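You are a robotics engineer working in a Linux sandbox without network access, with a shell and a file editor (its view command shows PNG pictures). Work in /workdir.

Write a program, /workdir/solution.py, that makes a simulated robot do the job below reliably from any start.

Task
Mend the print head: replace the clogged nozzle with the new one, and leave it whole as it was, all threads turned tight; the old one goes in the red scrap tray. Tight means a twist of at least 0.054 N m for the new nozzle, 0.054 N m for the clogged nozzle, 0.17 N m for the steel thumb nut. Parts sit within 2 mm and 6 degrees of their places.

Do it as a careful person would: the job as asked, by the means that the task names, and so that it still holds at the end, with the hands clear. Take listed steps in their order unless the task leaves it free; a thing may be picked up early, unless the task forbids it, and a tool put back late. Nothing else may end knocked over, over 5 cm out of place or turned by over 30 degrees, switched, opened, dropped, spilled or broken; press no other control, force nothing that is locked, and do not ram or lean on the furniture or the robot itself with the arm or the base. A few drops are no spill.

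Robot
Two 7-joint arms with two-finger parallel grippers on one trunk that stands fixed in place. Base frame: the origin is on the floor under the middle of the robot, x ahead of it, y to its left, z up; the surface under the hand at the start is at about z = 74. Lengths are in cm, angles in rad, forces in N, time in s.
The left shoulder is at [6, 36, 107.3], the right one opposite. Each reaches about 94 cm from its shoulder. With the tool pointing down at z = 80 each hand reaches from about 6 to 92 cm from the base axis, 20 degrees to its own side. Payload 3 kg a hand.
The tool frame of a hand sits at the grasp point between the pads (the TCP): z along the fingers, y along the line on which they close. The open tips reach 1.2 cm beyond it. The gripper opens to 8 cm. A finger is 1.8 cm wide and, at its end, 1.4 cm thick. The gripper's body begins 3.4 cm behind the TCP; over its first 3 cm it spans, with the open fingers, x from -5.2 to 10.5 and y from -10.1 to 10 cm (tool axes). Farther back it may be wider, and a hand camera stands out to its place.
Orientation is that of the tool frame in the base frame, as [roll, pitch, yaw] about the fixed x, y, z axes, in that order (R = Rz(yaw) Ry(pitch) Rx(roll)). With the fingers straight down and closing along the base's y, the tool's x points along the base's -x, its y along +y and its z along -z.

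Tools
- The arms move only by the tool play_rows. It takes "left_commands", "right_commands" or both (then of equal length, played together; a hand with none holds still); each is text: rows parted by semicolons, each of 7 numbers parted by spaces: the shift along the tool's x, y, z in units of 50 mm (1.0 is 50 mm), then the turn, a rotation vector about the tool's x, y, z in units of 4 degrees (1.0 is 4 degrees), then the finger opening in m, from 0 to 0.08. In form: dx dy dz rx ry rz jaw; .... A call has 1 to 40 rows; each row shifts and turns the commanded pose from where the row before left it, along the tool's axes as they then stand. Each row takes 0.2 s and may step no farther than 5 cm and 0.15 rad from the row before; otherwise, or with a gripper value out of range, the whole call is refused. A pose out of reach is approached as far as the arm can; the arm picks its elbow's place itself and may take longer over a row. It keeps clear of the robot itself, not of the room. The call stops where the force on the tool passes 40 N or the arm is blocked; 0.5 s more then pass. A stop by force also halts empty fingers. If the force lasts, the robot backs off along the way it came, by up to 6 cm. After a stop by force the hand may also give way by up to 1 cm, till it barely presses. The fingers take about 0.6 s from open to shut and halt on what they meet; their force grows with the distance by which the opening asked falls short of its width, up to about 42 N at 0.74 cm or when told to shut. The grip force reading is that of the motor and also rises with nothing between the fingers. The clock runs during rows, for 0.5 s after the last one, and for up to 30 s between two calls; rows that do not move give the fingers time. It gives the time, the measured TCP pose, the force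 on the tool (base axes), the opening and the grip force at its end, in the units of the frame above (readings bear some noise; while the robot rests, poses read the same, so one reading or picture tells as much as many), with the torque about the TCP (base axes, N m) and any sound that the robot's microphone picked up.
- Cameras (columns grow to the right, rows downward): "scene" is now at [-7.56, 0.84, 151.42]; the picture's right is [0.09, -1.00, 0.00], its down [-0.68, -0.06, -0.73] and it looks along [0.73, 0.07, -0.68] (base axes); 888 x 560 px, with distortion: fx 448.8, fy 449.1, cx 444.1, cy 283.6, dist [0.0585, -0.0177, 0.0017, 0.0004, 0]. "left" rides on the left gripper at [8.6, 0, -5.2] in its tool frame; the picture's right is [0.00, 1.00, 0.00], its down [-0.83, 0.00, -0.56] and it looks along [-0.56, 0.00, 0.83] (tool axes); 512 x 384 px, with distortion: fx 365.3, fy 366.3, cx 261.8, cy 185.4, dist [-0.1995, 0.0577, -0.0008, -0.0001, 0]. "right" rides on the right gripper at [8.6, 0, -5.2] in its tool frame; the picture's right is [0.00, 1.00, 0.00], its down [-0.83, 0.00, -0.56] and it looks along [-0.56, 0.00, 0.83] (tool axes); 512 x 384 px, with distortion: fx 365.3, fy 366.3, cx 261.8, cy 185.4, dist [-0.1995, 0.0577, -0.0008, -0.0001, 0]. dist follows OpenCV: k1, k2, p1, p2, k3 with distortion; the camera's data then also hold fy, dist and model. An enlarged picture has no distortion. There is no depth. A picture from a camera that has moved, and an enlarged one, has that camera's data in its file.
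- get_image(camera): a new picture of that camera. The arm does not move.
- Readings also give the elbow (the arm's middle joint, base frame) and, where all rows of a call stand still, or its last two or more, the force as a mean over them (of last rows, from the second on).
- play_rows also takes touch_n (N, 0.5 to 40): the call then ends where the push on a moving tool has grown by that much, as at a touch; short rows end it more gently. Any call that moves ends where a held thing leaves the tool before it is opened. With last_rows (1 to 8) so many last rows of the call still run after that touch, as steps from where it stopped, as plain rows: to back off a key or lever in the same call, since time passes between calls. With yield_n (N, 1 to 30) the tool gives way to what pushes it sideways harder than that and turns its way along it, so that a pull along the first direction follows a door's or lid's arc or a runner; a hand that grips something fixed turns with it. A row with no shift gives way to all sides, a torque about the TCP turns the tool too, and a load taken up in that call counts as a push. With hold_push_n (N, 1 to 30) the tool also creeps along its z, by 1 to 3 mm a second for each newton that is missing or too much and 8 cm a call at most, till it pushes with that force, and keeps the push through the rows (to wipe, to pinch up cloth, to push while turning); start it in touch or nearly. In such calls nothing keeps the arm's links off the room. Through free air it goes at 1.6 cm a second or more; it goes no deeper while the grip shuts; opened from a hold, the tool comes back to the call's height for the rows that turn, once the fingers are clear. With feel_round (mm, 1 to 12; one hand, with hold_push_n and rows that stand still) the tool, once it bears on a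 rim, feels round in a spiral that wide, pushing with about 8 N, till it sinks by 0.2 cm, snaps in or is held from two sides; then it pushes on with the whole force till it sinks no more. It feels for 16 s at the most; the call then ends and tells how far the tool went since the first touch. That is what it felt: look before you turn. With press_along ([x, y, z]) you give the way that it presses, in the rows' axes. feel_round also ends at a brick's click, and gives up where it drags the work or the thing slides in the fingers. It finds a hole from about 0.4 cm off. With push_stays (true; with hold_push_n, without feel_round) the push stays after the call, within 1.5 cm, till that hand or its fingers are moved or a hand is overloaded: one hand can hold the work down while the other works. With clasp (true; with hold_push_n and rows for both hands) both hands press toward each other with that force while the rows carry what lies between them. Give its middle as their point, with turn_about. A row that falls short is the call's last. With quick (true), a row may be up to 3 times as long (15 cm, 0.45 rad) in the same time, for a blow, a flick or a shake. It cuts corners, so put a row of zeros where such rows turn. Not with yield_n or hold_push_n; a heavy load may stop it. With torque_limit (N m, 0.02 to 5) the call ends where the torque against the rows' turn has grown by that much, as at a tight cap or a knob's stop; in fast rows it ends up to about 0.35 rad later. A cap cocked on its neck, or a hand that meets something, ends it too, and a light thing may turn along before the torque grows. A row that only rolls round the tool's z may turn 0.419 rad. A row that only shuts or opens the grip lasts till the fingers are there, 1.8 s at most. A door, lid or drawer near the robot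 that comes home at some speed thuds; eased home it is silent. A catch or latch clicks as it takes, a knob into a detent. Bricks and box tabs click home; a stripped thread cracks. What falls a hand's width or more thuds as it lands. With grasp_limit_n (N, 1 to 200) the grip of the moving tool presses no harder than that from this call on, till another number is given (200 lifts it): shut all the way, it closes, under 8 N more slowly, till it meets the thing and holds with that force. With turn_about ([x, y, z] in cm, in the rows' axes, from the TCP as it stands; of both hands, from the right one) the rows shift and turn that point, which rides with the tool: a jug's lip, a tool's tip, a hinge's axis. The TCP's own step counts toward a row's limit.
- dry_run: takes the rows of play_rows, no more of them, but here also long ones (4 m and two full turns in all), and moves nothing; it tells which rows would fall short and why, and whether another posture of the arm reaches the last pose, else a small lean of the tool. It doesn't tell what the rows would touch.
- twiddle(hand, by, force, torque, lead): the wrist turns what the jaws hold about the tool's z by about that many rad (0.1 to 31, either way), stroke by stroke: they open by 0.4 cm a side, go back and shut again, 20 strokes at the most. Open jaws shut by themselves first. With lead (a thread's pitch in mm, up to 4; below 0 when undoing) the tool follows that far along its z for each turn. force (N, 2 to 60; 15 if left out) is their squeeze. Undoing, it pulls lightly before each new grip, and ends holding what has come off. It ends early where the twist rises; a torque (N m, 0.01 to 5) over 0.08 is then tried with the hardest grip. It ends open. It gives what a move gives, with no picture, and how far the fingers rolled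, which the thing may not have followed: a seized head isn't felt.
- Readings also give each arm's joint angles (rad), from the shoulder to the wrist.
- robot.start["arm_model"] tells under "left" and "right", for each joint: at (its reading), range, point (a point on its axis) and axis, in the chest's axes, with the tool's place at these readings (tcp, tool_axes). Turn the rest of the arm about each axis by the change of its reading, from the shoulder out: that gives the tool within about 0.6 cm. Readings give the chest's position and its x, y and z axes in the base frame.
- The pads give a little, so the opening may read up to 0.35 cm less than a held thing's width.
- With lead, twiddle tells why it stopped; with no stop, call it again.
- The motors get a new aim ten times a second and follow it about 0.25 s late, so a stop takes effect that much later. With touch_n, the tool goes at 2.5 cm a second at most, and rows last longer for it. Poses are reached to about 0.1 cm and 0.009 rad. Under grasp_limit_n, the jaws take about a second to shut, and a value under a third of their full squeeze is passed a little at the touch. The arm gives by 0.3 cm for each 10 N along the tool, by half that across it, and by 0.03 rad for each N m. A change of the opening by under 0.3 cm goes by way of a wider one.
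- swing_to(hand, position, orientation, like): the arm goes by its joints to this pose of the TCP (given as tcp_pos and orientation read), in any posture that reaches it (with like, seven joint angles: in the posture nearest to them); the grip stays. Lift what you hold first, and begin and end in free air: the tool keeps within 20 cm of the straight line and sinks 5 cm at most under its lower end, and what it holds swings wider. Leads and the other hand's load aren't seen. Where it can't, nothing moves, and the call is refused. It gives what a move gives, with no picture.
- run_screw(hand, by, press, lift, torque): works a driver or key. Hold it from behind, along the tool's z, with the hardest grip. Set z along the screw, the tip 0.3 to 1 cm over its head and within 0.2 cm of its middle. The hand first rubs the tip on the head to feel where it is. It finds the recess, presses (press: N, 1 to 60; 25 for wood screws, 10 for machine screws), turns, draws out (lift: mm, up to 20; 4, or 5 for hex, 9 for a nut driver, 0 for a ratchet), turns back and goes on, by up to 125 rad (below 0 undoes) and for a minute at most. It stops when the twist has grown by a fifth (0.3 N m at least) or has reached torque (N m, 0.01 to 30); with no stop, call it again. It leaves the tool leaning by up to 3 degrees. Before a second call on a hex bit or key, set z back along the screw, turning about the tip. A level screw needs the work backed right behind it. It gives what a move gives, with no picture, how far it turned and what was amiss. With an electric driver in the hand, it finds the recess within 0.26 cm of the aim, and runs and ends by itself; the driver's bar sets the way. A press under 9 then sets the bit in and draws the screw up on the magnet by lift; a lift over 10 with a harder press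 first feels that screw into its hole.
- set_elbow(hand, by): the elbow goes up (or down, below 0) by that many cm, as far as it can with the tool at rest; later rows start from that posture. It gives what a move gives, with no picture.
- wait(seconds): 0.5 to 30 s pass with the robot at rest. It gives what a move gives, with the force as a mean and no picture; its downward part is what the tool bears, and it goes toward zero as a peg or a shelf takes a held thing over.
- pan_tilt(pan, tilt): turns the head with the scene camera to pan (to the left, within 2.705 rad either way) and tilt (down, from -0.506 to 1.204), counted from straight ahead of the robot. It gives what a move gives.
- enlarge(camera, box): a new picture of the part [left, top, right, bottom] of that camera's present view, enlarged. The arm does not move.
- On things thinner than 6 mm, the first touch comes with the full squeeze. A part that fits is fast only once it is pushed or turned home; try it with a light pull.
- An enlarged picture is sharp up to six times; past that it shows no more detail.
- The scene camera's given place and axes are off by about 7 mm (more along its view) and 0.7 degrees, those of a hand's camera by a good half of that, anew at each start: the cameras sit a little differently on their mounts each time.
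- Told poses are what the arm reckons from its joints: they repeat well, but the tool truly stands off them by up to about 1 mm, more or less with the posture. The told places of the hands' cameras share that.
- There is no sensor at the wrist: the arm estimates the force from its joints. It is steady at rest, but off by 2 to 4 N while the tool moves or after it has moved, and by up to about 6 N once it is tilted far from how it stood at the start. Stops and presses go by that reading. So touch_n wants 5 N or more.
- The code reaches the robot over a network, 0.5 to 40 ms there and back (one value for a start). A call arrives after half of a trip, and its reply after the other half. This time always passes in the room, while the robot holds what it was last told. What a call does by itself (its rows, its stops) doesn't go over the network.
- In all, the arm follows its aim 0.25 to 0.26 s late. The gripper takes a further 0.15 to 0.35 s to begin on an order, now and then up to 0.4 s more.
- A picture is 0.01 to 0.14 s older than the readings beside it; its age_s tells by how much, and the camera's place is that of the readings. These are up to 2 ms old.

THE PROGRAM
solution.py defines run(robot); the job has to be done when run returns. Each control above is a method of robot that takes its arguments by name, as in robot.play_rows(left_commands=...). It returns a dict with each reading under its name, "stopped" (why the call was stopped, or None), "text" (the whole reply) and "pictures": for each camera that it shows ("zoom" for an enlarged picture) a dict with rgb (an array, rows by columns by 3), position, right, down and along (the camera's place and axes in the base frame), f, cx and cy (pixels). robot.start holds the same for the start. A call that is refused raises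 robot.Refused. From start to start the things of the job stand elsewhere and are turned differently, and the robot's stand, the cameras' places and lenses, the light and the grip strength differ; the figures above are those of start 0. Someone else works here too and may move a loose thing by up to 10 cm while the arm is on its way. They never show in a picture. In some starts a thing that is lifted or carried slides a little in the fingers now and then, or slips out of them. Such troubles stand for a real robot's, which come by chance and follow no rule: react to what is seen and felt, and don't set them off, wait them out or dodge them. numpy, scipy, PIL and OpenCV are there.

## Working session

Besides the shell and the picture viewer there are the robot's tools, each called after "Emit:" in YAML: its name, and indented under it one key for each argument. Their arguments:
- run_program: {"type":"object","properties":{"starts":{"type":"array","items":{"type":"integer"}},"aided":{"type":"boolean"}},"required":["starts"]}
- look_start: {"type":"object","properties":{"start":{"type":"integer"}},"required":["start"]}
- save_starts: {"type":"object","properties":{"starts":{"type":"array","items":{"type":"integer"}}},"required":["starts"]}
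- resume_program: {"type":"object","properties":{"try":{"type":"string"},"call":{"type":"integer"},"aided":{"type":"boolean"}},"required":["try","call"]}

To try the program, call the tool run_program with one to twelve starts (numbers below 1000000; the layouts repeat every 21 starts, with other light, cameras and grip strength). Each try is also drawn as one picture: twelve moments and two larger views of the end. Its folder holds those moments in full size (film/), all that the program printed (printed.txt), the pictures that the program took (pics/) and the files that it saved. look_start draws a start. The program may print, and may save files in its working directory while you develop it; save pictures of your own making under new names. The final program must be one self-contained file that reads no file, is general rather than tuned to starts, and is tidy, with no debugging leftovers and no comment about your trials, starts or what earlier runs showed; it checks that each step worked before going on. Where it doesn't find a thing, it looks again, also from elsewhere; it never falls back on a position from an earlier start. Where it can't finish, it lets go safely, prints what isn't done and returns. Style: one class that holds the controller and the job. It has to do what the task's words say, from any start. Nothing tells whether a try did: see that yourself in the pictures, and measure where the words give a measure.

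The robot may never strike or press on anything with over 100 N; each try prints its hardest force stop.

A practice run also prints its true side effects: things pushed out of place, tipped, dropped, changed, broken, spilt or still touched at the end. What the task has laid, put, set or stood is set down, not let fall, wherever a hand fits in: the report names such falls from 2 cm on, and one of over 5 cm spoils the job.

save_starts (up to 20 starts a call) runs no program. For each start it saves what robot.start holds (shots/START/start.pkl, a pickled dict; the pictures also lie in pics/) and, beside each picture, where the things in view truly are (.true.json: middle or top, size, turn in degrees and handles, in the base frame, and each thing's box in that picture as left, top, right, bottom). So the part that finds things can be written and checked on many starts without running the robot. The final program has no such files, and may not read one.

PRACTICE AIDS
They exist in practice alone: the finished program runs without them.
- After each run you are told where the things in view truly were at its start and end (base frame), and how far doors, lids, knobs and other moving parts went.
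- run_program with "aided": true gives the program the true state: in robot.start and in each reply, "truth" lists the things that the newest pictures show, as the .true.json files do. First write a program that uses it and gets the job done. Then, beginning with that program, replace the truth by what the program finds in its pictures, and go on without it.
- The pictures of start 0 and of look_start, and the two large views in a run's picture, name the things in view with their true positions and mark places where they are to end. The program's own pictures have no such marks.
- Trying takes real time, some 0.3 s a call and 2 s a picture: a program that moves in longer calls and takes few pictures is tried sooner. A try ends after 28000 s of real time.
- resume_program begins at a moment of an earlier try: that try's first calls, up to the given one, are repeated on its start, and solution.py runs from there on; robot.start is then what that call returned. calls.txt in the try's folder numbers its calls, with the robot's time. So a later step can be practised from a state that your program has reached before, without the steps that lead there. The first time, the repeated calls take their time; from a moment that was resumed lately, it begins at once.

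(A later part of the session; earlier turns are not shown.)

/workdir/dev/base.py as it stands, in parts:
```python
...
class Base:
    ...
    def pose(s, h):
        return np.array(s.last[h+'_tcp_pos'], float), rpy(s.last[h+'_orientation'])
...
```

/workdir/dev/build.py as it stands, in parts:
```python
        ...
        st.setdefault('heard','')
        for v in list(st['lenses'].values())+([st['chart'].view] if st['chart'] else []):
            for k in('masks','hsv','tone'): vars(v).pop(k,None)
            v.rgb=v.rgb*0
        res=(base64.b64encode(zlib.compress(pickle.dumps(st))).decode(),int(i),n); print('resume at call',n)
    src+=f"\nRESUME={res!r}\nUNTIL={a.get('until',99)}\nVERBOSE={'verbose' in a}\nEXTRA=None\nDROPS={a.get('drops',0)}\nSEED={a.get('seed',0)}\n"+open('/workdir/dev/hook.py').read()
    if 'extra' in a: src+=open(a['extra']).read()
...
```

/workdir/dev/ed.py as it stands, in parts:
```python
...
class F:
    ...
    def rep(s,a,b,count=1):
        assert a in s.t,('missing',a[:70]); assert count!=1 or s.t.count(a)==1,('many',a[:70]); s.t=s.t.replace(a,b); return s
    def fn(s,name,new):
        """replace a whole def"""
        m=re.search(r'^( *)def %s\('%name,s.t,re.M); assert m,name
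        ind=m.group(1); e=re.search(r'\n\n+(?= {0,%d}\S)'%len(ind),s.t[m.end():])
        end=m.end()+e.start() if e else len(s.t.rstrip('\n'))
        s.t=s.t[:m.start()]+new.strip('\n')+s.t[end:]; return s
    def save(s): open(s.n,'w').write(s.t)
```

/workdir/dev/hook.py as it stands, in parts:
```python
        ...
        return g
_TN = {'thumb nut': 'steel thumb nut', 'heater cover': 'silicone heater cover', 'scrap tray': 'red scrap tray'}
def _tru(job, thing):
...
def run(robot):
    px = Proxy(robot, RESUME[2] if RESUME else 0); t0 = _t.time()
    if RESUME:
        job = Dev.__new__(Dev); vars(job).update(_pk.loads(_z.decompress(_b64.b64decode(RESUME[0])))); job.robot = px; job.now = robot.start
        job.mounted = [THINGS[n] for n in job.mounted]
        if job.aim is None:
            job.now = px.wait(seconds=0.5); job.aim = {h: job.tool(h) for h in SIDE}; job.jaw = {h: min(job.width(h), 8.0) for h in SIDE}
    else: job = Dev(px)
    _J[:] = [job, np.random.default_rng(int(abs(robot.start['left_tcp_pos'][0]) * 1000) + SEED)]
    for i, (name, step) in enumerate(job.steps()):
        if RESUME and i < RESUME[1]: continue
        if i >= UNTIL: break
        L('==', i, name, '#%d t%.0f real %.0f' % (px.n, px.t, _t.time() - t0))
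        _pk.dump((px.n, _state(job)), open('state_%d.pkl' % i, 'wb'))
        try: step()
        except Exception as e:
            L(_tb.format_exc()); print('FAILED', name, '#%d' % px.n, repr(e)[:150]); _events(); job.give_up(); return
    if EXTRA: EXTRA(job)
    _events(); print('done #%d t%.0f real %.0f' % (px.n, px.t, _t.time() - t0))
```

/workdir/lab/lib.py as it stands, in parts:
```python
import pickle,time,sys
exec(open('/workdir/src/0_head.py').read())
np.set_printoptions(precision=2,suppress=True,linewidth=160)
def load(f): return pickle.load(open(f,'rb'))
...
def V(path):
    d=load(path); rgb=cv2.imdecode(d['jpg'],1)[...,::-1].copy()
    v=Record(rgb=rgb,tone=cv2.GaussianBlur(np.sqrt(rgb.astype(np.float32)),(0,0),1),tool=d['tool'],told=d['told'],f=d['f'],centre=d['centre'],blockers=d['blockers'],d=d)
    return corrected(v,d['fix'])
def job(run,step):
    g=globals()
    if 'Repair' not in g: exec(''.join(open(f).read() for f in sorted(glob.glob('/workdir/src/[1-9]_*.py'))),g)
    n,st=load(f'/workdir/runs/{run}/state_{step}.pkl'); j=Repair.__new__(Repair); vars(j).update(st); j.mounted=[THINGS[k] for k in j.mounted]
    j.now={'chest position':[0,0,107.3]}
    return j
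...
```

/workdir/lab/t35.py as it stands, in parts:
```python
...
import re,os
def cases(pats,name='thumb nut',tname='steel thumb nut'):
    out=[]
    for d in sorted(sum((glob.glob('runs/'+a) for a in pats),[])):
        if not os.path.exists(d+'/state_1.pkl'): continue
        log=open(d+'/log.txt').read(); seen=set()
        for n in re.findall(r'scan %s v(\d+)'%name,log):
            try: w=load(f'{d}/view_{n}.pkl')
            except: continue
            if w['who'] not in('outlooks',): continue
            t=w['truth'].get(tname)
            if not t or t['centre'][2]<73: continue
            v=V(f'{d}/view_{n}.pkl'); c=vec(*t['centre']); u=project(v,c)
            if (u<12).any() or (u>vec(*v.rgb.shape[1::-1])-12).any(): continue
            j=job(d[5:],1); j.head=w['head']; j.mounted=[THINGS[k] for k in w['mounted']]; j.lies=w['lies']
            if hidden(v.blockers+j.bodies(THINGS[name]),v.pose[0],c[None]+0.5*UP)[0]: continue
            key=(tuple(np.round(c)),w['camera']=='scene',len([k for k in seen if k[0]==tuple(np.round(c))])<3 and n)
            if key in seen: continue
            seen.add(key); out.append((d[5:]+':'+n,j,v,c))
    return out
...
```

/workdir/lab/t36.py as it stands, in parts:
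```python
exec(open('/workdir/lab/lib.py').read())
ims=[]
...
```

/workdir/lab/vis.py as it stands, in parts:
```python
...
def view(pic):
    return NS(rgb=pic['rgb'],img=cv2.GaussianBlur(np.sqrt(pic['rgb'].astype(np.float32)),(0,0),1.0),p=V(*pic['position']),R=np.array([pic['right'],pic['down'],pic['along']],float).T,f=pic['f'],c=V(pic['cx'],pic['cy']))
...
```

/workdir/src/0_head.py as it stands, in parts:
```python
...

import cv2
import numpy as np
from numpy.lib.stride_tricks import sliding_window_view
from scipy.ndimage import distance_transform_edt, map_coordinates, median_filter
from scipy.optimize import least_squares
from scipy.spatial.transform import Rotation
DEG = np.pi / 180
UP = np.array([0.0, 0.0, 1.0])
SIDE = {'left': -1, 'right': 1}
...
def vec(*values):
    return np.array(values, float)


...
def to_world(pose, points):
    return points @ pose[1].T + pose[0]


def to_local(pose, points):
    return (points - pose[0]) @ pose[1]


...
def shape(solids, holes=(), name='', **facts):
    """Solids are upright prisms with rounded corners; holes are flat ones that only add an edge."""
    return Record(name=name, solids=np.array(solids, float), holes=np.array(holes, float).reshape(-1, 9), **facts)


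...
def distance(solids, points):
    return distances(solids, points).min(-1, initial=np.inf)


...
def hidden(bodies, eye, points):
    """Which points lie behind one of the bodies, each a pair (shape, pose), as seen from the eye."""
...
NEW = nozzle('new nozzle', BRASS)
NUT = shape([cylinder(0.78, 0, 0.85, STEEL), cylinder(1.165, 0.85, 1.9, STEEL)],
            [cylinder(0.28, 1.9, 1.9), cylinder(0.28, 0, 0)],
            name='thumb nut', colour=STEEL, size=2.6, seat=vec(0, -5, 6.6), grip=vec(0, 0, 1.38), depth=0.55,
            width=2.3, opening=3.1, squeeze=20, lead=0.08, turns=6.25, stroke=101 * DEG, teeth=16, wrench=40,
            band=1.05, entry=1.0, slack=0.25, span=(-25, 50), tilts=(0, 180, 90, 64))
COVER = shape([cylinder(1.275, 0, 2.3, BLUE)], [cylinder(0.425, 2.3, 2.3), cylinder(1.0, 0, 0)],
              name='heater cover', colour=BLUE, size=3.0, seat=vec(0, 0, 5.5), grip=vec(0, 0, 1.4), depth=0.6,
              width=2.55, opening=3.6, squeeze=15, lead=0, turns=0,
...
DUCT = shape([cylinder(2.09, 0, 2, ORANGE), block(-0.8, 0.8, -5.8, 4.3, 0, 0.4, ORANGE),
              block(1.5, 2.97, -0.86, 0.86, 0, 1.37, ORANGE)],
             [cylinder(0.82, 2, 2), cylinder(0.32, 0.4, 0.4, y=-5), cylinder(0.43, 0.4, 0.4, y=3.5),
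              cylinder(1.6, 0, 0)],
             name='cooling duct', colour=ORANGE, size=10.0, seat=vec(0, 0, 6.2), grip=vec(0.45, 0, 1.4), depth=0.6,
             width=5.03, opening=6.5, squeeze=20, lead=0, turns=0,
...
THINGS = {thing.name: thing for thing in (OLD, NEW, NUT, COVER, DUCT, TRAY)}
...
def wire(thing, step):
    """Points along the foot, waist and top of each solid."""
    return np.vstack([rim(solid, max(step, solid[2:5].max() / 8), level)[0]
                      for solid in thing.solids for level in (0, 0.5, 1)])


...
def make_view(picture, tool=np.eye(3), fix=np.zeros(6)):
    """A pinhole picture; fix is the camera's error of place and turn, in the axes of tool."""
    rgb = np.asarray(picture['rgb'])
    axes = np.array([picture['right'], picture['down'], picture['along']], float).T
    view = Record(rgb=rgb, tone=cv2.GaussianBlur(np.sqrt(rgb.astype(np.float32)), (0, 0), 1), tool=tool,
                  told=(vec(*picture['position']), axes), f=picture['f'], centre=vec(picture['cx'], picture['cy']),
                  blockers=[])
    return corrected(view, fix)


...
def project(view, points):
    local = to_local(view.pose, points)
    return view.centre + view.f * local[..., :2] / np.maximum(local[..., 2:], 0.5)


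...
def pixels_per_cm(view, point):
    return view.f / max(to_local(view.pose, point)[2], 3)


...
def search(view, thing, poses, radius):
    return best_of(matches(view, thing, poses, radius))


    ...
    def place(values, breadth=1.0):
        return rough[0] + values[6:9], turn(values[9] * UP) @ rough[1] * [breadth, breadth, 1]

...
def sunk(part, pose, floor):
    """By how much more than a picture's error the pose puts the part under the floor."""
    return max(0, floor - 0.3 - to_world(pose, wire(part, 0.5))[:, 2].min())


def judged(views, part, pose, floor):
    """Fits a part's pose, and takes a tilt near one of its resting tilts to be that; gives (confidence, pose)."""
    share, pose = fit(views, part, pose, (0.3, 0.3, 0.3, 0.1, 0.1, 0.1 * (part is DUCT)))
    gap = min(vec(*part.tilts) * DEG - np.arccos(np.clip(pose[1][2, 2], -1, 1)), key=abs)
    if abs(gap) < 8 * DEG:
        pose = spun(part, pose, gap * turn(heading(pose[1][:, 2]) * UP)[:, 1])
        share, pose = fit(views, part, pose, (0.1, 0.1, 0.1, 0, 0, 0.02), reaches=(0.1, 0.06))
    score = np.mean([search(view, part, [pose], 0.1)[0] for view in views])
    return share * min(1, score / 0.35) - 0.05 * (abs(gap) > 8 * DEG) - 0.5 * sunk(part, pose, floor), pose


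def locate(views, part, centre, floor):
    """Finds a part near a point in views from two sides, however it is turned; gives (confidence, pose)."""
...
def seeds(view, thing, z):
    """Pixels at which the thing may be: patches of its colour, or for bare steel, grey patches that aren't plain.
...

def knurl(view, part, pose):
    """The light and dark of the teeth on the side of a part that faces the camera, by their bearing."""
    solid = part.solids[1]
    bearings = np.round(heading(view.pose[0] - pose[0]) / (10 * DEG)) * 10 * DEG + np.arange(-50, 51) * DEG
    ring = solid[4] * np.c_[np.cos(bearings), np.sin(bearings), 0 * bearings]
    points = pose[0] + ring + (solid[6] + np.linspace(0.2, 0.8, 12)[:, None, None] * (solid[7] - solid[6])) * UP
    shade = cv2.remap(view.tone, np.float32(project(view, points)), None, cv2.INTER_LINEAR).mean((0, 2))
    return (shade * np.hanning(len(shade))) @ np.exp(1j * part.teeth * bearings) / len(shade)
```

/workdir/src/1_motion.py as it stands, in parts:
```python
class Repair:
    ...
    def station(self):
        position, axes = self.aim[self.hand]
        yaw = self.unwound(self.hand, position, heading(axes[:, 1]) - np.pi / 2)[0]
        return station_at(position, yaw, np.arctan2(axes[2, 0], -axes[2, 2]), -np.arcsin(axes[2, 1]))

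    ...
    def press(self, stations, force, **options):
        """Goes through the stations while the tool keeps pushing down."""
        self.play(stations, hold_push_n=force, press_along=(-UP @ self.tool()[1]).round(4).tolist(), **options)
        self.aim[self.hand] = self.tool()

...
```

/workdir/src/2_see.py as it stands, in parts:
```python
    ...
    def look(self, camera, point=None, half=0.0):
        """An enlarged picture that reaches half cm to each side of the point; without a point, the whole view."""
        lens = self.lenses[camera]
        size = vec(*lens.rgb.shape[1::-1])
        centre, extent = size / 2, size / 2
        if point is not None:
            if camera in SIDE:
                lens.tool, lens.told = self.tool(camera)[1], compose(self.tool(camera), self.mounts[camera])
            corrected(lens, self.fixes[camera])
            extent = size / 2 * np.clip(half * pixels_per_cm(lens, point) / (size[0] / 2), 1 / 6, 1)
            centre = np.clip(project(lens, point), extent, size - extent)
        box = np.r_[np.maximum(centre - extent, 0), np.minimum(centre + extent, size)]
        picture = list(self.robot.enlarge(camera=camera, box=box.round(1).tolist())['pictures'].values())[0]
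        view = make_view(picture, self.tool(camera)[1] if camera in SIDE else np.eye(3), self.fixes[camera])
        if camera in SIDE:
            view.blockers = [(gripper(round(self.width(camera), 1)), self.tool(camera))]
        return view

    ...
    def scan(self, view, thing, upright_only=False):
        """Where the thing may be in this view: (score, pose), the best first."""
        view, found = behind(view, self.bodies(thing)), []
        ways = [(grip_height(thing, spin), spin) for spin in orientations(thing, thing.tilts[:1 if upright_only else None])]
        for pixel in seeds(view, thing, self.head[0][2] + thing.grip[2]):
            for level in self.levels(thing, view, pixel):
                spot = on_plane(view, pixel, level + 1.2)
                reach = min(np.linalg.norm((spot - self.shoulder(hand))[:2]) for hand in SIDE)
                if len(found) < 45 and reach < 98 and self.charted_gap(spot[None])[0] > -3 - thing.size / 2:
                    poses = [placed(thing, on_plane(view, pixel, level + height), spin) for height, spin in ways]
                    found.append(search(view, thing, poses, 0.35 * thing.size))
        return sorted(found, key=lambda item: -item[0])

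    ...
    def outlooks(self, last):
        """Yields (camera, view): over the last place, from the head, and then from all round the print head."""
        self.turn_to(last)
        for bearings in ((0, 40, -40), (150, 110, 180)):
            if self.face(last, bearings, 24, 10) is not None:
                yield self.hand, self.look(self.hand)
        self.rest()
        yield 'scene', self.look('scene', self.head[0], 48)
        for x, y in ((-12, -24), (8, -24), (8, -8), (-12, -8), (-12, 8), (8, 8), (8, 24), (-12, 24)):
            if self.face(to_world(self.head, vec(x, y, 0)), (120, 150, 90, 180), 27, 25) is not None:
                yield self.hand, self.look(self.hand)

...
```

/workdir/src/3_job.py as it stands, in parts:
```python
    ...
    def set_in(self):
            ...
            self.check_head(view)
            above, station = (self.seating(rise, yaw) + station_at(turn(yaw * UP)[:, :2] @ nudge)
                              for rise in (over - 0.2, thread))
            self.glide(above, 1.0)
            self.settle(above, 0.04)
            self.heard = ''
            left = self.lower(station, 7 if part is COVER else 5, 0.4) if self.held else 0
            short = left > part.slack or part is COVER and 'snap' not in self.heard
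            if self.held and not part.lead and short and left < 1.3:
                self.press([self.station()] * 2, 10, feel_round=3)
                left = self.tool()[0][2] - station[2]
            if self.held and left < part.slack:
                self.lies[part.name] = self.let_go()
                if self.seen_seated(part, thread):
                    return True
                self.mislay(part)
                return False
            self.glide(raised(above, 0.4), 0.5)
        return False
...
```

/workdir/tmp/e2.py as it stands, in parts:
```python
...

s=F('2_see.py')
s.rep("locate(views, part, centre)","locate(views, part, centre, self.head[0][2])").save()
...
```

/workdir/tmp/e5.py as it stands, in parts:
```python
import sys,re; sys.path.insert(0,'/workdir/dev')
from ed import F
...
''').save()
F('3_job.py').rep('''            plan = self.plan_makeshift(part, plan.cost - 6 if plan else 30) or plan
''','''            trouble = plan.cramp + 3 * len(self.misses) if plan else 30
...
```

```bash
cd /workdir; cp -r src src_v4; cat > tmp/e1.py <<'EOF'
import sys; sys.path.insert(0,'/workdir/dev')
from ed import F
f=F('3_job.py')
f.rep("""            if self.held and not part.lead and short and left < 1.3:
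                self.press([self.station()] * 2, 10, feel_round=3)
""","""            if self.held and left < 1.3 and (part is NUT or short and part is not NEW):
                self.press([self.station()] * 2, 6 if part is NUT else 10, feel_round=3)
""").save()
f=F('0_head.py')
f.rep("""                  blockers=[])""","""                  blockers=[], hints=[])""")
f.rep("""def knurl(""","""def changes(view, earlier, point):
    \"\"\"The pixels at which something has come or gone since an earlier picture from the same place.\"\"\"
    zoom, size = view.f / earlier.f, view.rgb.shape[1::-1]
    warp = np.c_[zoom * np.eye(2), view.centre - zoom * earlier.centre]
    gap = np.linalg.norm(view.tone - cv2.warpAffine(earlier.tone, warp, size, borderMode=cv2.BORDER_REPLICATE), axis=-1)
    width = pixels_per_cm(view, point)
    gap = cv2.GaussianBlur(gap, (0, 0), 0.5 * width) - cv2.GaussianBlur(gap, (0, 0), 2 * width)
    peaks = np.argwhere((gap == cv2.dilate(gap, np.ones((int(2.5 * width),) * 2))) & (gap > 0.25))
    return [peak[::-1] for peak in sorted(peaks, key=lambda peak: -gap[tuple(peak)])]


def knurl(""").save()
EOF
python3 tmp/e1.py
cat > lab/t37.py <<'EOF'
exec(open('/workdir/lab/lib.py').read())
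import re,os
N={'thumb nut':'steel thumb nut','heater cover':'silicone heater cover'}
for d in sorted(sum((glob.glob('runs/'+a) for a in sys.argv[1:]),[])):
    if not os.path.exists(d+'/state_1.pkl'): continue
    log=open(d+'/log.txt').read(); seen=set()
    for name,n in re.findall(r'scan (.*?) v(\d+)',log):
        try: w=load(f'{d}/view_{n}.pkl')
        except: continue
        if w['who']!='outlooks' or w['camera']!='scene': continue
        t=w['truth'].get(N.get(name,name))
        if not t or 'centre' not in t or t['centre'][2]<73: continue
        c=vec(*t['centre'])
        if (name,tuple(c.round())) in seen: continue
        seen.add((name,tuple(c.round())))
        j=job(d[5:],1); v=V(f'{d}/view_{n}.pkl'); e=j.chart.view
        if not hasattr(e,'tone'): continue
        P=changes(v,e,j.head[0]); u=project(v,c); s=pixels_per_cm(v,c)
        dd=[np.linalg.norm(p-u)/s for p in P]
        print(d[5:],n,name,c,len(P),'rank',int(np.argmin(dd)),'off %.1f'%min(dd))
EOF
python3 lab/t37.py '03*' '04*'
```

```text
032_start24 246 cooling duct [61.3  4.4 76.4] 22 rank 8 off 1.3
032_start51 169 clogged nozzle [80.5 28.3 75.2] 21 rank 5 off 1.1
039_start58 174 new nozzle [85.5 -9.3 74.7] 24 rank 6 off 0.5
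039_start61 180 new nozzle [ 57.  -11.5  74.8] 17 rank 5 off 1.0
040_start64 392 thumb nut [ 94.9 -20.4  75.1] 19 rank 2 off 1.3
042_start44 375 thumb nut [ 76.7 -24.   74.9] 22 rank 1 off 1.0
042_start58 203 new nozzle [ 65.4 -21.8  74.7] 28 rank 6 off 0.6
042_start73 354 thumb nut [88.2  3.8 75.1] 16 rank 3 off 1.3
```

```bash
cd /workdir; cat > tmp/e1.py <<'EOF'
import sys; sys.path.insert(0,'/workdir/dev')
from ed import F
f=F('0_head.py')
f.fn('changes','''
def changes(view, earlier, point):
    """The pixels at which something small has come or gone since an earlier picture from the same place."""
    zoom, size = view.f / earlier.f, view.rgb.shape[1::-1]
    warp = np.c_[zoom * np.eye(2), view.centre - zoom * earlier.centre]
    before = cv2.warpAffine(earlier.tone, warp, size, borderMode=cv2.BORDER_REPLICATE)
    changed, scale = np.float32(np.linalg.norm(view.tone - before, axis=-1) > 1), pixels_per_cm(view, point)
    blobs = cv2.GaussianBlur(changed, (0, 0), scale) - cv2.GaussianBlur(changed, (0, 0), 2.5 * scale)
    peaks = np.argwhere((blobs == cv2.dilate(blobs, np.ones((int(3 * scale),) * 2))) & (blobs > 0.1))
    return [peak[::-1] for peak in sorted(peaks, key=lambda peak: -blobs[tuple(peak)])]
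''').save()
f=F('2_see.py')
f.rep("""        if camera in SIDE:
            view.blockers = [""","""        view.hints = [] if point is None else [project(view, point)]
        if camera in SIDE:
            view.blockers = [""")
f.rep("for pixel in seeds(view,","for pixel in view.hints + seeds(view,")
f.rep("""        yield 'scene', self.look('scene', self.head[0], 48)
""","""        view = self.look('scene', self.head[0], 48)
        view.hints = changes(view, self.chart.view, self.head[0])
        yield 'scene', view
""").save()
EOF
python3 tmp/e1.py; sed -i 's/blockers=d\[.blockers.\],d=d)/blockers=d["blockers"],d=d,hints=[])/' lab/lib.py
cat >> lab/t37.py <<'EOF'
        if name=='thumb nut':
            j.head=w['head']; j.mounted=[THINGS[k] for k in w['mounted']]; j.lies=w['lies']; v.hints=P
            r=j.scan(v,NUT); print([(round(sc,2),np.round(to_world(p,NUT.grip)-c,1).tolist()) for sc,p in r[:5]])
EOF
python3 lab/t37.py '03*' '04*'
```

```text
032_start24 246 cooling duct [61.3  4.4 76.4] 9 rank 6 off 3.0
032_start51 169 clogged nozzle [80.5 28.3 75.2] 10 rank 3 off 0.6
039_start58 174 new nozzle [85.5 -9.3 74.7] 14 rank 7 off 0.4
039_start61 180 new nozzle [ 57.  -11.5  74.8] 9 rank 1 off 0.7
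040_start64 392 thumb nut [ 94.9 -20.4  75.1] 5 rank 3 off 1.0
[(0.36, [-0.5, 0.6, 0.1]), (0.28, [-20.2, 20.7, 0.8]), (0.28, [-19.5, 20.7, 0.2]), (0.27, [-21.1, 31.9, 0.1]), (0.26, [-18.5, 33.5, 0.1])]
042_start44 375 thumb nut [ 76.7 -24.   74.9] 7 rank 0 off 0.1
[(0.41, [0.3, -0.0, 0.5]), (0.37, [2.2, 20.5, 0.3]), (0.36, [2.4, 9.1, 0.3]), (0.35, [3.3, 20.2, 0.3]), (0.34, [1.5, 20.6, 0.9])]
042_start58 203 new nozzle [ 65.4 -21.8  74.7] 15 rank 3 off 0.5
042_start73 354 thumb nut [88.2  3.8 75.1] 11 rank 1 off 1.2
[(0.44, [0.3, 0.3, 0.3]), (0.36, [-8.9, 7.7, 0.2]), (0.31, [-9.8, -1.5, 0.8]), (0.28, [-9.1, -1.5, 0.2]), (0.26, [-9.5, 8.0, 0.3])]
```

```bash
cd /workdir; cat lab/t5.py; ls lab | tr '\n' ' '; grep -l "locate" lab/*.py
```

```text
exec(open('/workdir/lab/lib.py').read())
ims=[]
for a in sys.argv[1:]:
    run,n=a.split(':'); run=glob.glob('runs/0*'+run.replace('/','_start'))[-1]
    name,rough,ids,bl=load(f'{run}/stance_{n}.pkl'); part=THINGS[name]
    vs=[V(f'{run}/view_{i}.pkl') for i in ids]
    for v,b in zip(vs,bl): v.blockers=b
    s,p=locate(vs,part,rough if len(rough)==3 else to_world(rough,part.grip),74)
    print(a,'%.2f'%s,[round(search(v,part,[p],.1)[0],2) for v in vs],[round(fit([v],part,p,(.001,0,0,0,0,0),reaches=(.06,))[0],2) for v in vs])
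    for v in vs:
        im=draw(v,part,p,s=2,step=.2); u=project(v,to_world(p,part.grip))*2; k=300/(2*1.6*part.size*pixels_per_cm(v,p[0]))
        ims.append(cv2.warpAffine(im,np.array([[k,0,150-k*u[0]],[0,k,150-k*u[1]]]),(300,300),flags=cv2.INTER_AREA))
sheet(ims,4)
b1.pkl b2.pkl b_new.pkl b_tray.pkl bundle.py cal0.py col.py hist.py lib.py t1.py t10.py t11.py t12.py t13.py t14.py t15.py t16.py t17.py t18.py t19.py t2.py t20.py t21.py t22.py t23.py t24.py t3.py t30.py t31.py t32.py t33.py t34.py t35.py t36.py t37.py t4.py t5.py t6.py t7.py t8.py t9.py tri.py vis.py lab/t24.py
lab/t3.py
lab/t5.py
```

```bash
cd /workdir; cat > tmp/e1.py <<'EOF'
import sys; sys.path.insert(0,'/workdir/dev')
from ed import F
f=F('0_head.py')
f.rep("""    score = np.mean([search(view, part, [pose], 0.1)[0] for view in views])
    return share * min(1, score / 0.35) - 0.05 * (abs(gap) > 8 * DEG) - 0.5 * sunk(part, pose, floor), pose
""","""    points = to_world(pose, wire(part, 0.5))
    score = np.mean([search(view, part, [pose], 0.1)[0] for view in views])
    covered = np.mean([hidden(view.blockers, view.pose[0], points) for view in views])
    hovers = min([points[:, 2].min() - floor]
                 + [distance(body.solids, to_local(place, points)).min() for body, place in views[0].blockers]) > 1
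    doubt = 0.05 * (abs(gap) > 8 * DEG) + 0.15 * hovers + max(0, covered - 0.45) + 0.5 * sunk(part, pose, floor)
    return share * min(1, score / 0.35) - doubt, pose
""").save()
EOF
python3 tmp/e1.py
cat > lab/t38.py <<'EOF'
exec(open('/workdir/lab/lib.py').read())
import re,os
N={'thumb nut':'steel thumb nut','heater cover':'silicone heater cover'}
for d in sorted(sum((glob.glob('runs/'+a) for a in sys.argv[1:]),[])):
    log=open(d+'/log.txt').read()
    for f in sorted(glob.glob(d+'/stance_*.pkl')):
        name,rough,ids,bl=load(f); part=THINGS[name]
        if ids[-1]<60: continue
        old=re.search(r'stance %s \[%d, %d\] (\S+)'%(name,*ids),log).group(1)
        vs=[V(f'{d}/view_{i}.pkl') for i in ids]
        for v,b in zip(vs,bl): v.blockers=b
        s,p=locate(vs,part,rough,vs[0].d['head'][0][2]); t=vs[-1].d['truth'].get(N.get(name,name)) or vs[0].d['truth'].get(N.get(name,name))
        c=to_world(p, vec(0.45, -0.8, 1) if part is DUCT else part.solids[:, 7].max() / 2 * UP); pts=to_world(p,wire(part,.5))
        print(d[5:],ids[-1],name,'old',old,'new %.2f'%s,'err',t and '%.1f'%np.linalg.norm(c-t['centre']),'cov %.2f'%np.mean([hidden(v.blockers,v.pose[0],pts) for v in vs]),'h %.1f'%(pts[:,2].min()-74),flush=True)
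EOF
python3 - <<'EOF'
import re
s=open('/workdir/dev/build.py').read()
s=s.replace("""        for v in list(st['lenses'].values())+([st['chart'].view] if st['chart'] else []):
""","""        import cv2
        if st['chart']: st['chart'].jpg=cv2.imencode('.jpg',st['chart'].view.rgb,[1,95])[1]
        for v in list(st['lenses'].values())+([st['chart'].view] if st['chart'] else []):
            v.hints=[]
""")
open('/workdir/dev/build.py','w').write(s)
s=open('/workdir/dev/hook.py').read()
s=s.replace("""        job.mounted = [THINGS[n] for n in job.mounted]
""","""        job.mounted = [THINGS[n] for n in job.mounted]
        if job.chart: job.chart.view.tone = cv2.GaussianBlur(np.sqrt(cv2.imdecode(job.chart.jpg, 1).astype(np.float32)), (0, 0), 1)
""")
open('/workdir/dev/hook.py','w').write(s)
EOF
python3 dev/build.py; (nohup python3 lab/t38.py '040*' '042*' > tmp/t38.txt 2>&1 &) ; sleep 45; cat tmp/t38.txt
```

```text
040_start47 124 heater cover old 0.88 new 0.90 err 0.1 cov 0.00 h 0.0
040_start47 237 heater cover old 0.83 new 0.96 err 0.1 cov 0.00 h 0.1
040_start47 259 heater cover old 0.78 new 0.98 err 0.1 cov 0.00 h 0.1
040_start47 274 heater cover old 0.75 new 0.99 err 0.2 cov 0.00 h 0.1
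040_start47 296 heater cover old 0.77 new 0.82 err 0.1 cov 0.00 h -0.0
040_start47 315 heater cover old 0.71 new 0.90 err 0.0 cov 0.00 h 6.2
040_start52 113 thumb nut old 0.78 new 0.77 err 0.1 cov 0.07 h 0.0
040_start52 149 heater cover old 0.86 new 0.89 err 0.2 cov 0.00 h 0.1
040_start52 349 heater cover old 0.91 new 0.94 err None cov 0.00 h 0.1
```

Emit:
run_program:
  starts: [100,101,102,103,104,105,106,107,108,109,110,111]
  aided: true

```text
start 100: the program ran to its end; ended at 663 s after 343 calls; force stops 0; side effects: none; picture: runs/044_start100/film.png
truly, at the start (base frame, cm): cooling duct middle [68.0, -9.4, 81.2], turned -45.0 degrees; new nozzle middle [78.2, -3.0, 76.0], turned -101.0 degrees; silicone heater cover middle [67.2, -9.2, 80.7], turned -45.0 degrees; steel thumb nut middle [70.7, -12.7, 81.5], turned -45.0 degrees; clogged nozzle middle [67.2, -9.2, 80.4], turned -45.0 degrees; red scrap tray top [56.9, 2.5, 74.4], turned -45.0 degrees; red scrap tray middle [56.9, 2.5, 75.2], turned -45.0 degrees; leaflet middle [86.9, 10.2, 87.3], turned -38.0 degrees
truly, at the end (base frame, cm): cooling duct middle [68.1, -9.4, 81.2], turned -45.0 degrees; new nozzle middle [67.2, -9.2, 80.4], turned -96.0 degrees; silicone heater cover middle [67.2, -9.2, 80.7], turned -51.0 degrees; steel thumb nut middle [70.7, -12.7, 81.5], turned -12.0 degrees; clogged nozzle middle [56.5, 2.7, 75.1], turned 120.0 degrees; red scrap tray top [56.9, 2.5, 74.4], turned -45.0 degrees
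truly, parts that move: small shipping carton left wall turns from 90 (shut) to 0 (open) degrees: 2 at the start, 2 to 2 on the way, 2 at the end; small shipping carton left top flap turns from 90 (shut) to 0 (open) degrees: 0 at the start, 0 to 0 on the way, 0 at the end
{'parks': 3, 'setins': 4, 'presses': 2}
done #343 t662 real 815

start 101: the program ran to its end; ended at 718 s after 358 calls; force stops 0; side effects: none; picture: runs/044_start101/film.png
truly, at the start (base frame, cm): cooling duct middle [76.4, 10.2, 81.2], turned -90.0 degrees; new nozzle middle [85.9, 28.2, 76.0], turned 59.0 degrees; silicone heater cover middle [76.0, 11.0, 80.7], turned -90.0 degrees; steel thumb nut middle [76.0, 6.0, 81.5], turned -90.0 degrees; red scrap tray top [77.0, 26.5, 74.4], turned -90.0 degrees; red scrap tray middle [77.0, 26.5, 75.2], turned -90.0 degrees; printed plant pot middle [65.0, -19.0, 76.4], turned -90.0 degrees; printed impeller middle [65.0, -28.0, 75.3], turned -70.0 degrees
truly, at the end (base frame, cm): cooling duct middle [76.4, 10.2, 81.2], turned -90.0 degrees; new nozzle middle [76.0, 11.0, 80.4], turned 43.0 degrees; silicone heater cover middle [76.0, 11.0, 80.7], turned -93.0 degrees; steel thumb nut middle [76.0, 6.0, 81.5], turned -89.0 degrees; clogged nozzle middle [76.4, 27.6, 75.1], turned -31.0 degrees; red scrap tray top [77.0, 26.5, 74.4], turned -90.0 degrees; small shipping carton left bottom flap middle [64.5, -43.0, 74.8], turned to 0.0 degrees (shut 90.0, open 0.0); small shipping carton front bottom flap middle [64.1, -46.5, 74.2], turned to 0.0 degrees (shut 90.0, open 0.0)
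truly, parts that move: small shipping carton left bottom flap turns from 90 (shut) to 0 (open) degrees: 0 at the start, 0 to 0 on the way, 0 at the end; small shipping carton front bottom flap turns from 90 (shut) to 0 (open) degrees: 0 at the start, 0 to 0 on the way, 0 at the end; small shipping carton left wall turns from 90 (shut) to 0 (open) degrees: 2 at the start, 2 to 2 on the way, 2 at the end; small shipping carton left top flap turns from 90 (shut) to 0 (open) degrees: 0 at the start, 0 to 0 on the way, 0 at the end
{'parks': 3, 'setins': 4, 'presses': 2}
done #358 t718 real 924

start 102: the program ran to its end; ended at 702 s after 356 calls; force stops 0; side effects: none; picture: runs/044_start102/film.png
truly, at the start (base frame, cm): cooling duct middle [76.4, 10.2, 81.2], turned -90.0 degrees; new nozzle middle [68.7, 19.8, 76.0], turned -70.0 degrees; silicone heater cover middle [76.0, 11.0, 80.7], turned -90.0 degrees; steel thumb nut middle [76.0, 6.0, 81.5], turned -90.0 degrees; clogged nozzle middle [76.0, 11.0, 80.4], turned -90.0 degrees; red scrap tray top [77.0, 26.5, 74.4], turned -90.0 degrees; printed plant pot middle [65.0, -19.0, 76.4], turned -90.0 degrees; shipping label middle [84.2, -24.3, 81.5], turned -45.0 degrees; printed impeller middle [65.0, -28.0, 75.3], turned -70.0 degrees; label feeder middle [86.1, -22.4, 77.7], turned -45.0 degrees
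truly, at the end (base frame, cm): cooling duct middle [76.4, 10.2, 81.2], turned -90.0 degrees; new nozzle middle [76.0, 11.0, 80.4], turned -74.0 degrees; silicone heater cover middle [76.0, 11.0, 80.7], turned -86.0 degrees; steel thumb nut middle [76.0, 6.0, 81.5], turned -39.0 degrees; clogged nozzle middle [77.8, 27.3, 75.2], turned 150.0 degrees; red scrap tray top [77.0, 26.5, 74.4], turned -90.0 degrees; small shipping carton left bottom flap middle [64.5, -43.0, 74.8], turned to 0.0 degrees (shut 90.0, open 0.0)
truly, parts that move: small shipping carton left bottom flap turns from 90 (shut) to 0 (open) degrees: 0 at the start, 0 to 0 on the way, 0 at the end; small shipping carton left wall turns from 90 (shut) to 0 (open) degrees: 2 at the start, 2 to 2 on the way, 2 at the end; small shipping carton left top flap turns from 90 (shut) to 0 (open) degrees: 0 at the start, 0 to 0 on the way, 0 at the end
{'finds': 1, 'parks': 3, 'setins': 4, 'presses': 1}
done #356 t702 real 962

start 103: the program ran to its end; ended at 697 s after 345 calls; force stops 0; side effects: none; picture: runs/044_start103/film.png
truly, at the start (base frame, cm): cooling duct middle [75.1, -2.3, 81.2], turned -45.0 degrees; new nozzle middle [68.6, -8.4, 76.0], turned 176.0 degrees; silicone heater cover middle [74.2, -2.1, 80.7], turned -45.0 degrees; steel thumb nut middle [77.8, -5.7, 81.5], turned -45.0 degrees; clogged nozzle middle [74.2, -2.1, 80.4], turned -45.0 degrees; red scrap tray top [64.0, 9.5, 74.4], turned -45.0 degrees; red scrap tray middle [64.0, 9.5, 75.2], turned -45.0 degrees; printed plant pot middle [87.7, -31.1, 76.4], turned -45.0 degrees
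truly, at the end (base frame, cm): cooling duct middle [75.1, -2.3, 81.2], turned -45.0 degrees; new nozzle middle [74.2, -2.1, 80.4], turned -178.0 degrees; silicone heater cover middle [74.2, -2.1, 80.7], turned 3.0 degrees; steel thumb nut middle [77.8, -5.7, 81.5], turned -16.0 degrees; clogged nozzle middle [63.3, 9.2, 75.2], turned 131.0 degrees; red scrap tray top [64.0, 9.5, 74.4], turned -45.0 degrees
truly, parts that move: small shipping carton left wall turns from 90 (shut) to 0 (open) degrees: 2 at the start, 2 to 2 on the way, 2 at the end; small shipping carton left bottom flap turns from 90 (shut) to 0 (open) degrees: 0 at the start, 0 to 0 on the way, 0 at the end; small shipping carton left top flap turns from 90 (shut) to 0 (open) degrees: 0 at the start, 0 to 0 on the way, 0 at the end
{'parks': 3, 'setins': 4, 'presses': 1}
done #345 t697 real 897

start 104: the program ran to its end; ended at 698 s after 339 calls; force stops 0; side effects: none; picture: runs/044_start104/film.png
truly, at the start (base frame, cm): cooling duct middle [81.4, 10.2, 81.2], turned -90.0 degrees; new nozzle middle [77.3, 12.3, 76.6], turned -53.0 degrees; silicone heater cover middle [81.0, 11.0, 80.7], turned -90.0 degrees; steel thumb nut middle [81.0, 6.0, 81.5], turned -90.0 degrees; clogged nozzle middle [81.0, 11.0, 80.4], turned -90.0 degrees; red scrap tray top [82.0, 26.5, 74.4], turned -90.0 degrees; printed plant pot middle [70.0, -19.0, 76.4], turned -90.0 degrees; printed impeller middle [70.0, -28.0, 75.3], turned -70.0 degrees; shipping label middle [89.2, -24.3, 81.5], turned -45.0 degrees; label feeder middle [91.1, -22.4, 77.7], turned -45.0 degrees; small shipping carton left bottom flap middle [69.5, -43.0, 74.8], turned to 0.0 degrees (shut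 90.0, open 0.0); small shipping carton left wall middle [78.0, -43.0, 74.8], turned to 2.0 degrees (shut 90.0, open 0.0); small shipping carton front bottom flap middle [69.1, -46.5, 74.2], turned to 0.0 degrees (shut 90.0, open 0.0)
truly, at the end (base frame, cm): cooling duct middle [81.5, 10.2, 81.2], turned -90.0 degrees; new nozzle middle [81.0, 11.0, 80.4], turned -51.0 degrees; silicone heater cover middle [81.0, 11.0, 80.7], turned -76.0 degrees; steel thumb nut middle [81.0, 6.0, 81.5], turned -45.0 degrees; clogged nozzle middle [82.0, 26.1, 75.2], turned -10.0 degrees; red scrap tray top [82.0, 26.5, 74.4], turned -90.0 degrees
truly, parts that move: small shipping carton left bottom flap turns from 90 (shut) to 0 (open) degrees: 0 at the start, 0 to 0 on the way, 0 at the end; small shipping carton left wall turns from 90 (shut) to 0 (open) degrees: 2 at the start, 2 to 2 on the way, 2 at the end; small shipping carton front bottom flap turns from 90 (shut) to 0 (open) degrees: 0 at the start, 0 to 0 on the way, 0 at the end; small shipping carton left top flap turns from 90 (shut) to 0 (open) degrees: 0 at the start, 0 to 0 on the way, 0 at the end
{'parks': 3, 'setins': 4, 'presses': 1}
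done #339 t698 real 913

start 105: the program ran to its end; ended at 712 s after 350 calls; force stops 0; side effects: none; picture: runs/044_start105/film.png
truly, at the start (base frame, cm): cooling duct middle [76.4, 0.2, 81.2], turned -90.0 degrees; new nozzle middle [66.3, -16.8, 76.0], turned -162.0 degrees; silicone heater cover middle [76.0, 1.0, 80.7], turned -90.0 degrees; steel thumb nut middle [76.0, -4.0, 81.5], turned -90.0 degrees; clogged nozzle middle [76.0, 1.0, 80.4], turned -90.0 degrees; red scrap tray top [77.0, 16.5, 74.4], turned -90.0 degrees; printed plant pot middle [65.0, -29.0, 76.4], turned -90.0 degrees; red scrap tray middle [77.0, 16.5, 75.2], turned -90.0 degrees; printed impeller middle [65.0, -38.0, 75.3], turned -70.0 degrees; shipping label middle [84.2, -34.3, 81.5], turned -45.0 degrees
truly, at the end (base frame, cm): cooling duct middle [76.4, 0.2, 81.2], turned -90.0 degrees; new nozzle middle [76.0, 1.0, 80.4], turned -157.0 degrees; silicone heater cover middle [76.0, 1.0, 80.7], turned -90.0 degrees; steel thumb nut middle [76.0, -4.0, 81.5], turned -47.0 degrees; clogged nozzle middle [76.5, 16.5, 75.1], turned 141.0 degrees; red scrap tray top [77.0, 16.5, 74.4], turned -90.0 degrees; printed impeller middle [65.0, -38.0, 75.3], turned -70.0 degrees; printed plant pot middle [65.0, -29.0, 76.4], turned -90.0 degrees
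truly, parts that move: small shipping carton left bottom flap turns from 90 (shut) to 0 (open) degrees: 0 at the start, 0 to 0 on the way, 0 at the end; small shipping carton left wall turns from 90 (shut) to 0 (open) degrees: 2 at the start, 2 to 2 on the way, 2 at the end; small shipping carton left top flap turns from 90 (shut) to 0 (open) degrees: 0 at the start, 0 to 0 on the way, 0 at the end; small shipping carton front bottom flap turns from 90 (shut) to 0 (open) degrees: 0 at the start, 0 to 0 on the way, 0 at the end
{'finds': 1, 'parks': 3, 'setins': 4, 'presses': 1}
done #350 t712 real 971

start 106: the program ran to its end; ended at 716 s after 362 calls; force stops 0; side effects: none; picture: runs/044_start106/film.png
truly, at the start (base frame, cm): cooling duct middle [76.4, 5.2, 81.2], turned -90.0 degrees; new nozzle middle [66.4, 17.8, 76.0], turned -64.0 degrees; silicone heater cover middle [76.0, 6.0, 80.7], turned -90.0 degrees; steel thumb nut middle [76.0, 1.0, 81.5], turned -90.0 degrees; clogged nozzle middle [76.0, 6.0, 80.4], turned -90.0 degrees; red scrap tray top [77.0, 21.5, 74.4], turned -90.0 degrees; printed plant pot middle [65.0, -24.0, 76.4], turned -90.0 degrees; printed impeller middle [65.0, -33.0, 75.3], turned -70.0 degrees; shipping label middle [84.2, -29.3, 81.5], turned -45.0 degrees; label feeder middle [86.1, -27.4, 77.7], turned -45.0 degrees; red scrap tray middle [77.0, 21.5, 75.2], turned -90.0 degrees; small shipping carton left bottom flap middle [64.5, -48.0, 74.8], turned to 0.0 degrees (shut 90.0, open 0.0); small shipping carton left wall middle [73.0, -48.0, 74.8], turned to 2.0 degrees (shut 90.0, open 0.0); small shipping carton front bottom flap middle [64.1, -51.5, 74.2], turned to 0.0 degrees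 (shut 90.0, open 0.0)
truly, at the end (base frame, cm): cooling duct middle [76.5, 5.3, 81.2], turned -90.0 degrees; new nozzle middle [76.0, 6.0, 80.4], turned -69.0 degrees; silicone heater cover middle [76.0, 6.0, 80.7], turned -84.0 degrees; steel thumb nut middle [76.0, 1.0, 81.5], turned -108.0 degrees; clogged nozzle middle [77.6, 21.4, 75.2], turned 152.0 degrees; red scrap tray top [77.0, 21.5, 74.4], turned -90.0 degrees; small shipping carton left bottom flap middle [64.5, -48.0, 74.8], turned to 0.0 degrees (shut 90.0, open 0.0)
truly, parts that move: small shipping carton left bottom flap turns from 90 (shut) to 0 (open) degrees: 0 at the start, 0 to 0 on the way, 0 at the end; small shipping carton left wall turns from 90 (shut) to 0 (open) degrees: 2 at the start, 2 to 2 on the way, 2 at the end; small shipping carton front bottom flap turns from 90 (shut) to 0 (open) degrees: 0 at the start, 0 to 0 on the way, 0 at the end; small shipping carton left top flap turns from 90 (shut) to 0 (open) degrees: 0 at the start, 0 to 0 on the way, 0 at the end
{'drops': 1, 'finds': 1, 'parks': 3, 'setins': 4, 'presses': 1}
done #362 t716 real 951

start 107: the program ran to its end; ended at 667 s after 338 calls; force stops 0; side effects: none; picture: runs/044_start107/film.png
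truly, at the start (base frame, cm): cooling duct middle [76.4, -9.8, 81.2], turned -90.0 degrees; new nozzle middle [92.1, -30.4, 76.0], turned -131.0 degrees; silicone heater cover middle [76.0, -9.0, 80.7], turned -90.0 degrees; steel thumb nut middle [76.0, -14.0, 81.5], turned -90.0 degrees; clogged nozzle middle [76.0, -9.0, 80.4], turned -90.0 degrees; red scrap tray top [77.0, 6.5, 74.4], turned -90.0 degrees; red scrap tray middle [77.0, 6.5, 75.2], turned -90.0 degrees; printed plant pot middle [65.0, -39.0, 76.4], turned -90.0 degrees; printed impeller middle [65.0, -48.0, 75.3], turned -70.0 degrees; shipping label middle [84.2, -44.3, 81.5], turned -45.0 degrees
truly, at the end (base frame, cm): cooling duct middle [76.5, -9.8, 81.2], turned -90.0 degrees; new nozzle middle [76.0, -9.0, 80.4], turned -129.0 degrees; silicone heater cover middle [76.0, -9.0, 80.7], turned -86.0 degrees; steel thumb nut middle [76.0, -14.0, 81.5], turned -39.0 degrees; clogged nozzle middle [76.6, 6.5, 75.1], turned 89.0 degrees; red scrap tray top [77.0, 6.5, 74.4], turned -90.0 degrees; printed plant pot middle [65.0, -39.0, 76.4], turned -90.0 degrees
truly, parts that move: small shipping carton left top flap turns from 90 (shut) to 0 (open) degrees: 0 at the start, 0 to 0 on the way, 0 at the end; small shipping carton left wall turns from 90 (shut) to 0 (open) degrees: 2 at the start, 2 to 2 on the way, 2 at the end; small shipping carton front top flap turns from 90 (shut) to 0 (open) degrees: 0 at the start, 0 to 0 on the way, 0 at the end; small shipping carton left bottom flap turns from 90 (shut) to 0 (open) degrees: 0 at the start, 0 to 0 on the way, 0 at the end
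{'parks': 3, 'setins': 4, 'presses': 1}
done #338 t666 real 846

start 108: the program ran to its end; ended at 821 s after 423 calls; force stops 0; side effects: none; picture: runs/044_start108/film.png
truly, at the start (base frame, cm): cooling duct middle [76.4, -4.8, 81.2], turned -90.0 degrees; new nozzle middle [71.4, -13.8, 76.0], turned 158.0 degrees; silicone heater cover middle [76.0, -4.0, 80.7], turned -90.0 degrees; steel thumb nut middle [76.0, -9.0, 81.5], turned -90.0 degrees; clogged nozzle middle [76.0, -4.0, 80.4], turned -90.0 degrees; red scrap tray top [77.0, 11.5, 74.4], turned -90.0 degrees; printed plant pot middle [65.0, -34.0, 76.4], turned -90.0 degrees; printed impeller middle [65.0, -43.0, 75.3], turned -70.0 degrees; shipping label middle [84.2, -39.3, 81.5], turned -45.0 degrees; red scrap tray middle [77.0, 11.5, 75.2], turned -90.0 degrees; label feeder middle [86.1, -37.4, 77.7], turned -45.0 degrees
truly, at the end (base frame, cm): cooling duct middle [76.5, -4.8, 81.2], turned -91.0 degrees; new nozzle middle [76.0, -4.0, 80.4], turned 157.0 degrees; silicone heater cover middle [76.0, -4.0, 80.7], turned -61.0 degrees; steel thumb nut middle [76.0, -9.0, 81.5], turned -45.0 degrees; clogged nozzle middle [76.6, 10.9, 75.1], turned -92.0 degrees; red scrap tray top [77.0, 11.5, 74.4], turned -90.0 degrees; printed plant pot middle [65.0, -34.0, 76.4], turned -90.0 degrees; printed impeller middle [65.0, -43.0, 75.3], turned -70.0 degrees
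truly, parts that move: small shipping carton left wall turns from 90 (shut) to 0 (open) degrees: 2 at the start, 2 to 2 on the way, 2 at the end; small shipping carton left bottom flap turns from 90 (shut) to 0 (open) degrees: 0 at the start, 0 to 0 on the way, 0 at the end; small shipping carton left top flap turns from 90 (shut) to 0 (open) degrees: 0 at the start, 0 to 0 on the way, 0 at the end; small shipping carton front bottom flap turns from 90 (shut) to 0 (open) degrees: 0 at the start, 0 to 0 on the way, 0 at the end
{'drops': 1, 'finds': 3, 'parks': 5, 'setins': 7, 'presses': 2}
done #423 t821 real 1034

start 109: the program ran to its end; ended at 685 s after 345 calls; force stops 0; side effects: none; picture: runs/044_start109/film.png
truly, at the start (base frame, cm): cooling duct middle [76.4, 0.2, 81.2], turned -90.0 degrees; new nozzle middle [73.1, -13.8, 76.0], turned 25.0 degrees; silicone heater cover middle [76.0, 1.0, 80.7], turned -90.0 degrees; steel thumb nut middle [76.0, -4.0, 81.5], turned -90.0 degrees; red scrap tray top [77.0, 16.5, 74.4], turned -90.0 degrees; printed plant pot middle [65.0, -29.0, 76.4], turned -90.0 degrees; red scrap tray middle [77.0, 16.5, 75.2], turned -90.0 degrees; printed impeller middle [65.0, -38.0, 75.3], turned -70.0 degrees
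truly, at the end (base frame, cm): cooling duct middle [76.5, 0.2, 81.2], turned -90.0 degrees; new nozzle middle [76.0, 1.0, 80.4], turned 21.0 degrees; silicone heater cover middle [76.0, 1.0, 80.7], turned -79.0 degrees; steel thumb nut middle [76.0, -4.0, 81.5], turned -49.0 degrees; clogged nozzle middle [76.3, 17.2, 75.1], turned 104.0 degrees; red scrap tray top [77.0, 16.5, 74.4], turned -90.0 degrees; printed impeller middle [65.0, -38.0, 75.3], turned -70.0 degrees; printed plant pot middle [65.0, -29.0, 76.4], turned -90.0 degrees
truly, parts that move: small shipping carton left wall turns from 90 (shut) to 0 (open) degrees: 2 at the start, 2 to 2 on the way, 2 at the end; small shipping carton left bottom flap turns from 90 (shut) to 0 (open) degrees: 0 at the start, 0 to 0 on the way, 0 at the end; small shipping carton left top flap turns from 90 (shut) to 0 (open) degrees: 0 at the start, 0 to 0 on the way, 0 at the end; small shipping carton front bottom flap turns from 90 (shut) to 0 (open) degrees: 0 at the start, 0 to 0 on the way, 0 at the end; small shipping carton front top flap turns from 90 (shut) to 0 (open) degrees: 0 at the start, 0 to 0 on the way, 0 at the end
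{'finds': 1, 'parks': 3, 'setins': 4, 'presses': 1}
done #345 t685 real 910

start 110: the program ran to its end; ended at 687 s after 347 calls; force stops 0; side effects: none; picture: runs/044_start110/film.png
truly, at the start (base frame, cm): cooling duct middle [61.0, -16.5, 81.2], turned -45.0 degrees; new nozzle middle [86.5, -19.0, 76.0], turned -90.0 degrees; silicone heater cover middle [60.1, -16.3, 80.7], turned -45.0 degrees; steel thumb nut middle [63.6, -19.8, 81.5], turned -45.0 degrees; clogged nozzle middle [60.1, -16.3, 80.4], turned -45.0 degrees; red scrap tray top [72.6, -10.5, 74.4], turned -67.0 degrees; printed plant pot middle [73.5, -45.3, 76.4], turned -45.0 degrees; red scrap tray middle [72.6, -10.5, 75.2], turned -67.0 degrees; leaflet middle [84.2, 4.2, 87.3], turned -44.0 degrees
truly, at the end (base frame, cm): cooling duct middle [60.9, -16.5, 81.2], turned -45.0 degrees; new nozzle middle [60.1, -16.3, 80.4], turned -96.0 degrees; silicone heater cover middle [60.1, -16.3, 80.7], turned -11.0 degrees; steel thumb nut middle [63.6, -19.8, 81.5], turned -4.0 degrees; clogged nozzle middle [72.3, -10.5, 75.2], turned 111.0 degrees; red scrap tray top [72.6, -10.5, 74.4], turned -67.0 degrees
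truly, parts that move: small shipping carton left top flap turns from 90 (shut) to 0 (open) degrees: 0 at the start, 0 to 0 on the way, 0 at the end; small shipping carton left wall turns from 90 (shut) to 0 (open) degrees: 2 at the start, 2 to 2 on the way, 2 at the end; small shipping carton front top flap turns from 90 (shut) to 0 (open) degrees: 0 at the start, 0 to 0 on the way, 0 at the end
{'finds': 1, 'parks': 3, 'setins': 4, 'presses': 1}
done #347 t687 real 813

start 111: the program ran to its end; ended at 686 s after 333 calls; force stops 0; side effects: none; picture: runs/044_start111/film.png
truly, at the start (base frame, cm): cooling duct middle [76.4, 0.2, 81.2], turned -90.0 degrees; new nozzle middle [77.0, -10.9, 76.0], turned 80.0 degrees; silicone heater cover middle [76.0, 1.0, 80.7], turned -90.0 degrees; steel thumb nut middle [76.0, -4.0, 81.5], turned -90.0 degrees; clogged nozzle middle [76.0, 1.0, 80.4], turned -90.0 degrees; red scrap tray top [77.0, 16.5, 74.4], turned -90.0 degrees; printed plant pot middle [65.0, -29.0, 76.4], turned -90.0 degrees; printed impeller middle [65.0, -38.0, 75.3], turned -70.0 degrees; red scrap tray middle [77.0, 16.5, 75.2], turned -90.0 degrees
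truly, at the end (base frame, cm): cooling duct middle [76.5, 0.2, 81.2], turned -90.0 degrees; new nozzle middle [76.0, 1.0, 80.4], turned 75.0 degrees; silicone heater cover middle [76.0, 1.0, 80.7], turned -90.0 degrees; steel thumb nut middle [76.0, -4.0, 81.5], turned -43.0 degrees; clogged nozzle middle [76.8, 16.3, 75.1], turned -78.0 degrees; red scrap tray top [77.0, 16.5, 74.4], turned -90.0 degrees; printed impeller middle [65.0, -38.0, 75.3], turned -70.0 degrees; printed plant pot middle [65.0, -29.0, 76.4], turned -90.0 degrees
truly, parts that move: small shipping carton left wall turns from 90 (shut) to 0 (open) degrees: 2 at the start, 2 to 2 on the way, 2 at the end; small shipping carton left top flap turns from 90 (shut) to 0 (open) degrees: 0 at the start, 0 to 0 on the way, 0 at the end; small shipping carton left bottom flap turns from 90 (shut) to 0 (open) degrees: 0 at the start, 0 to 0 on the way, 0 at the end
{'parks': 3, 'setins': 4, 'presses': 1}
done #333 t686 real 867
```

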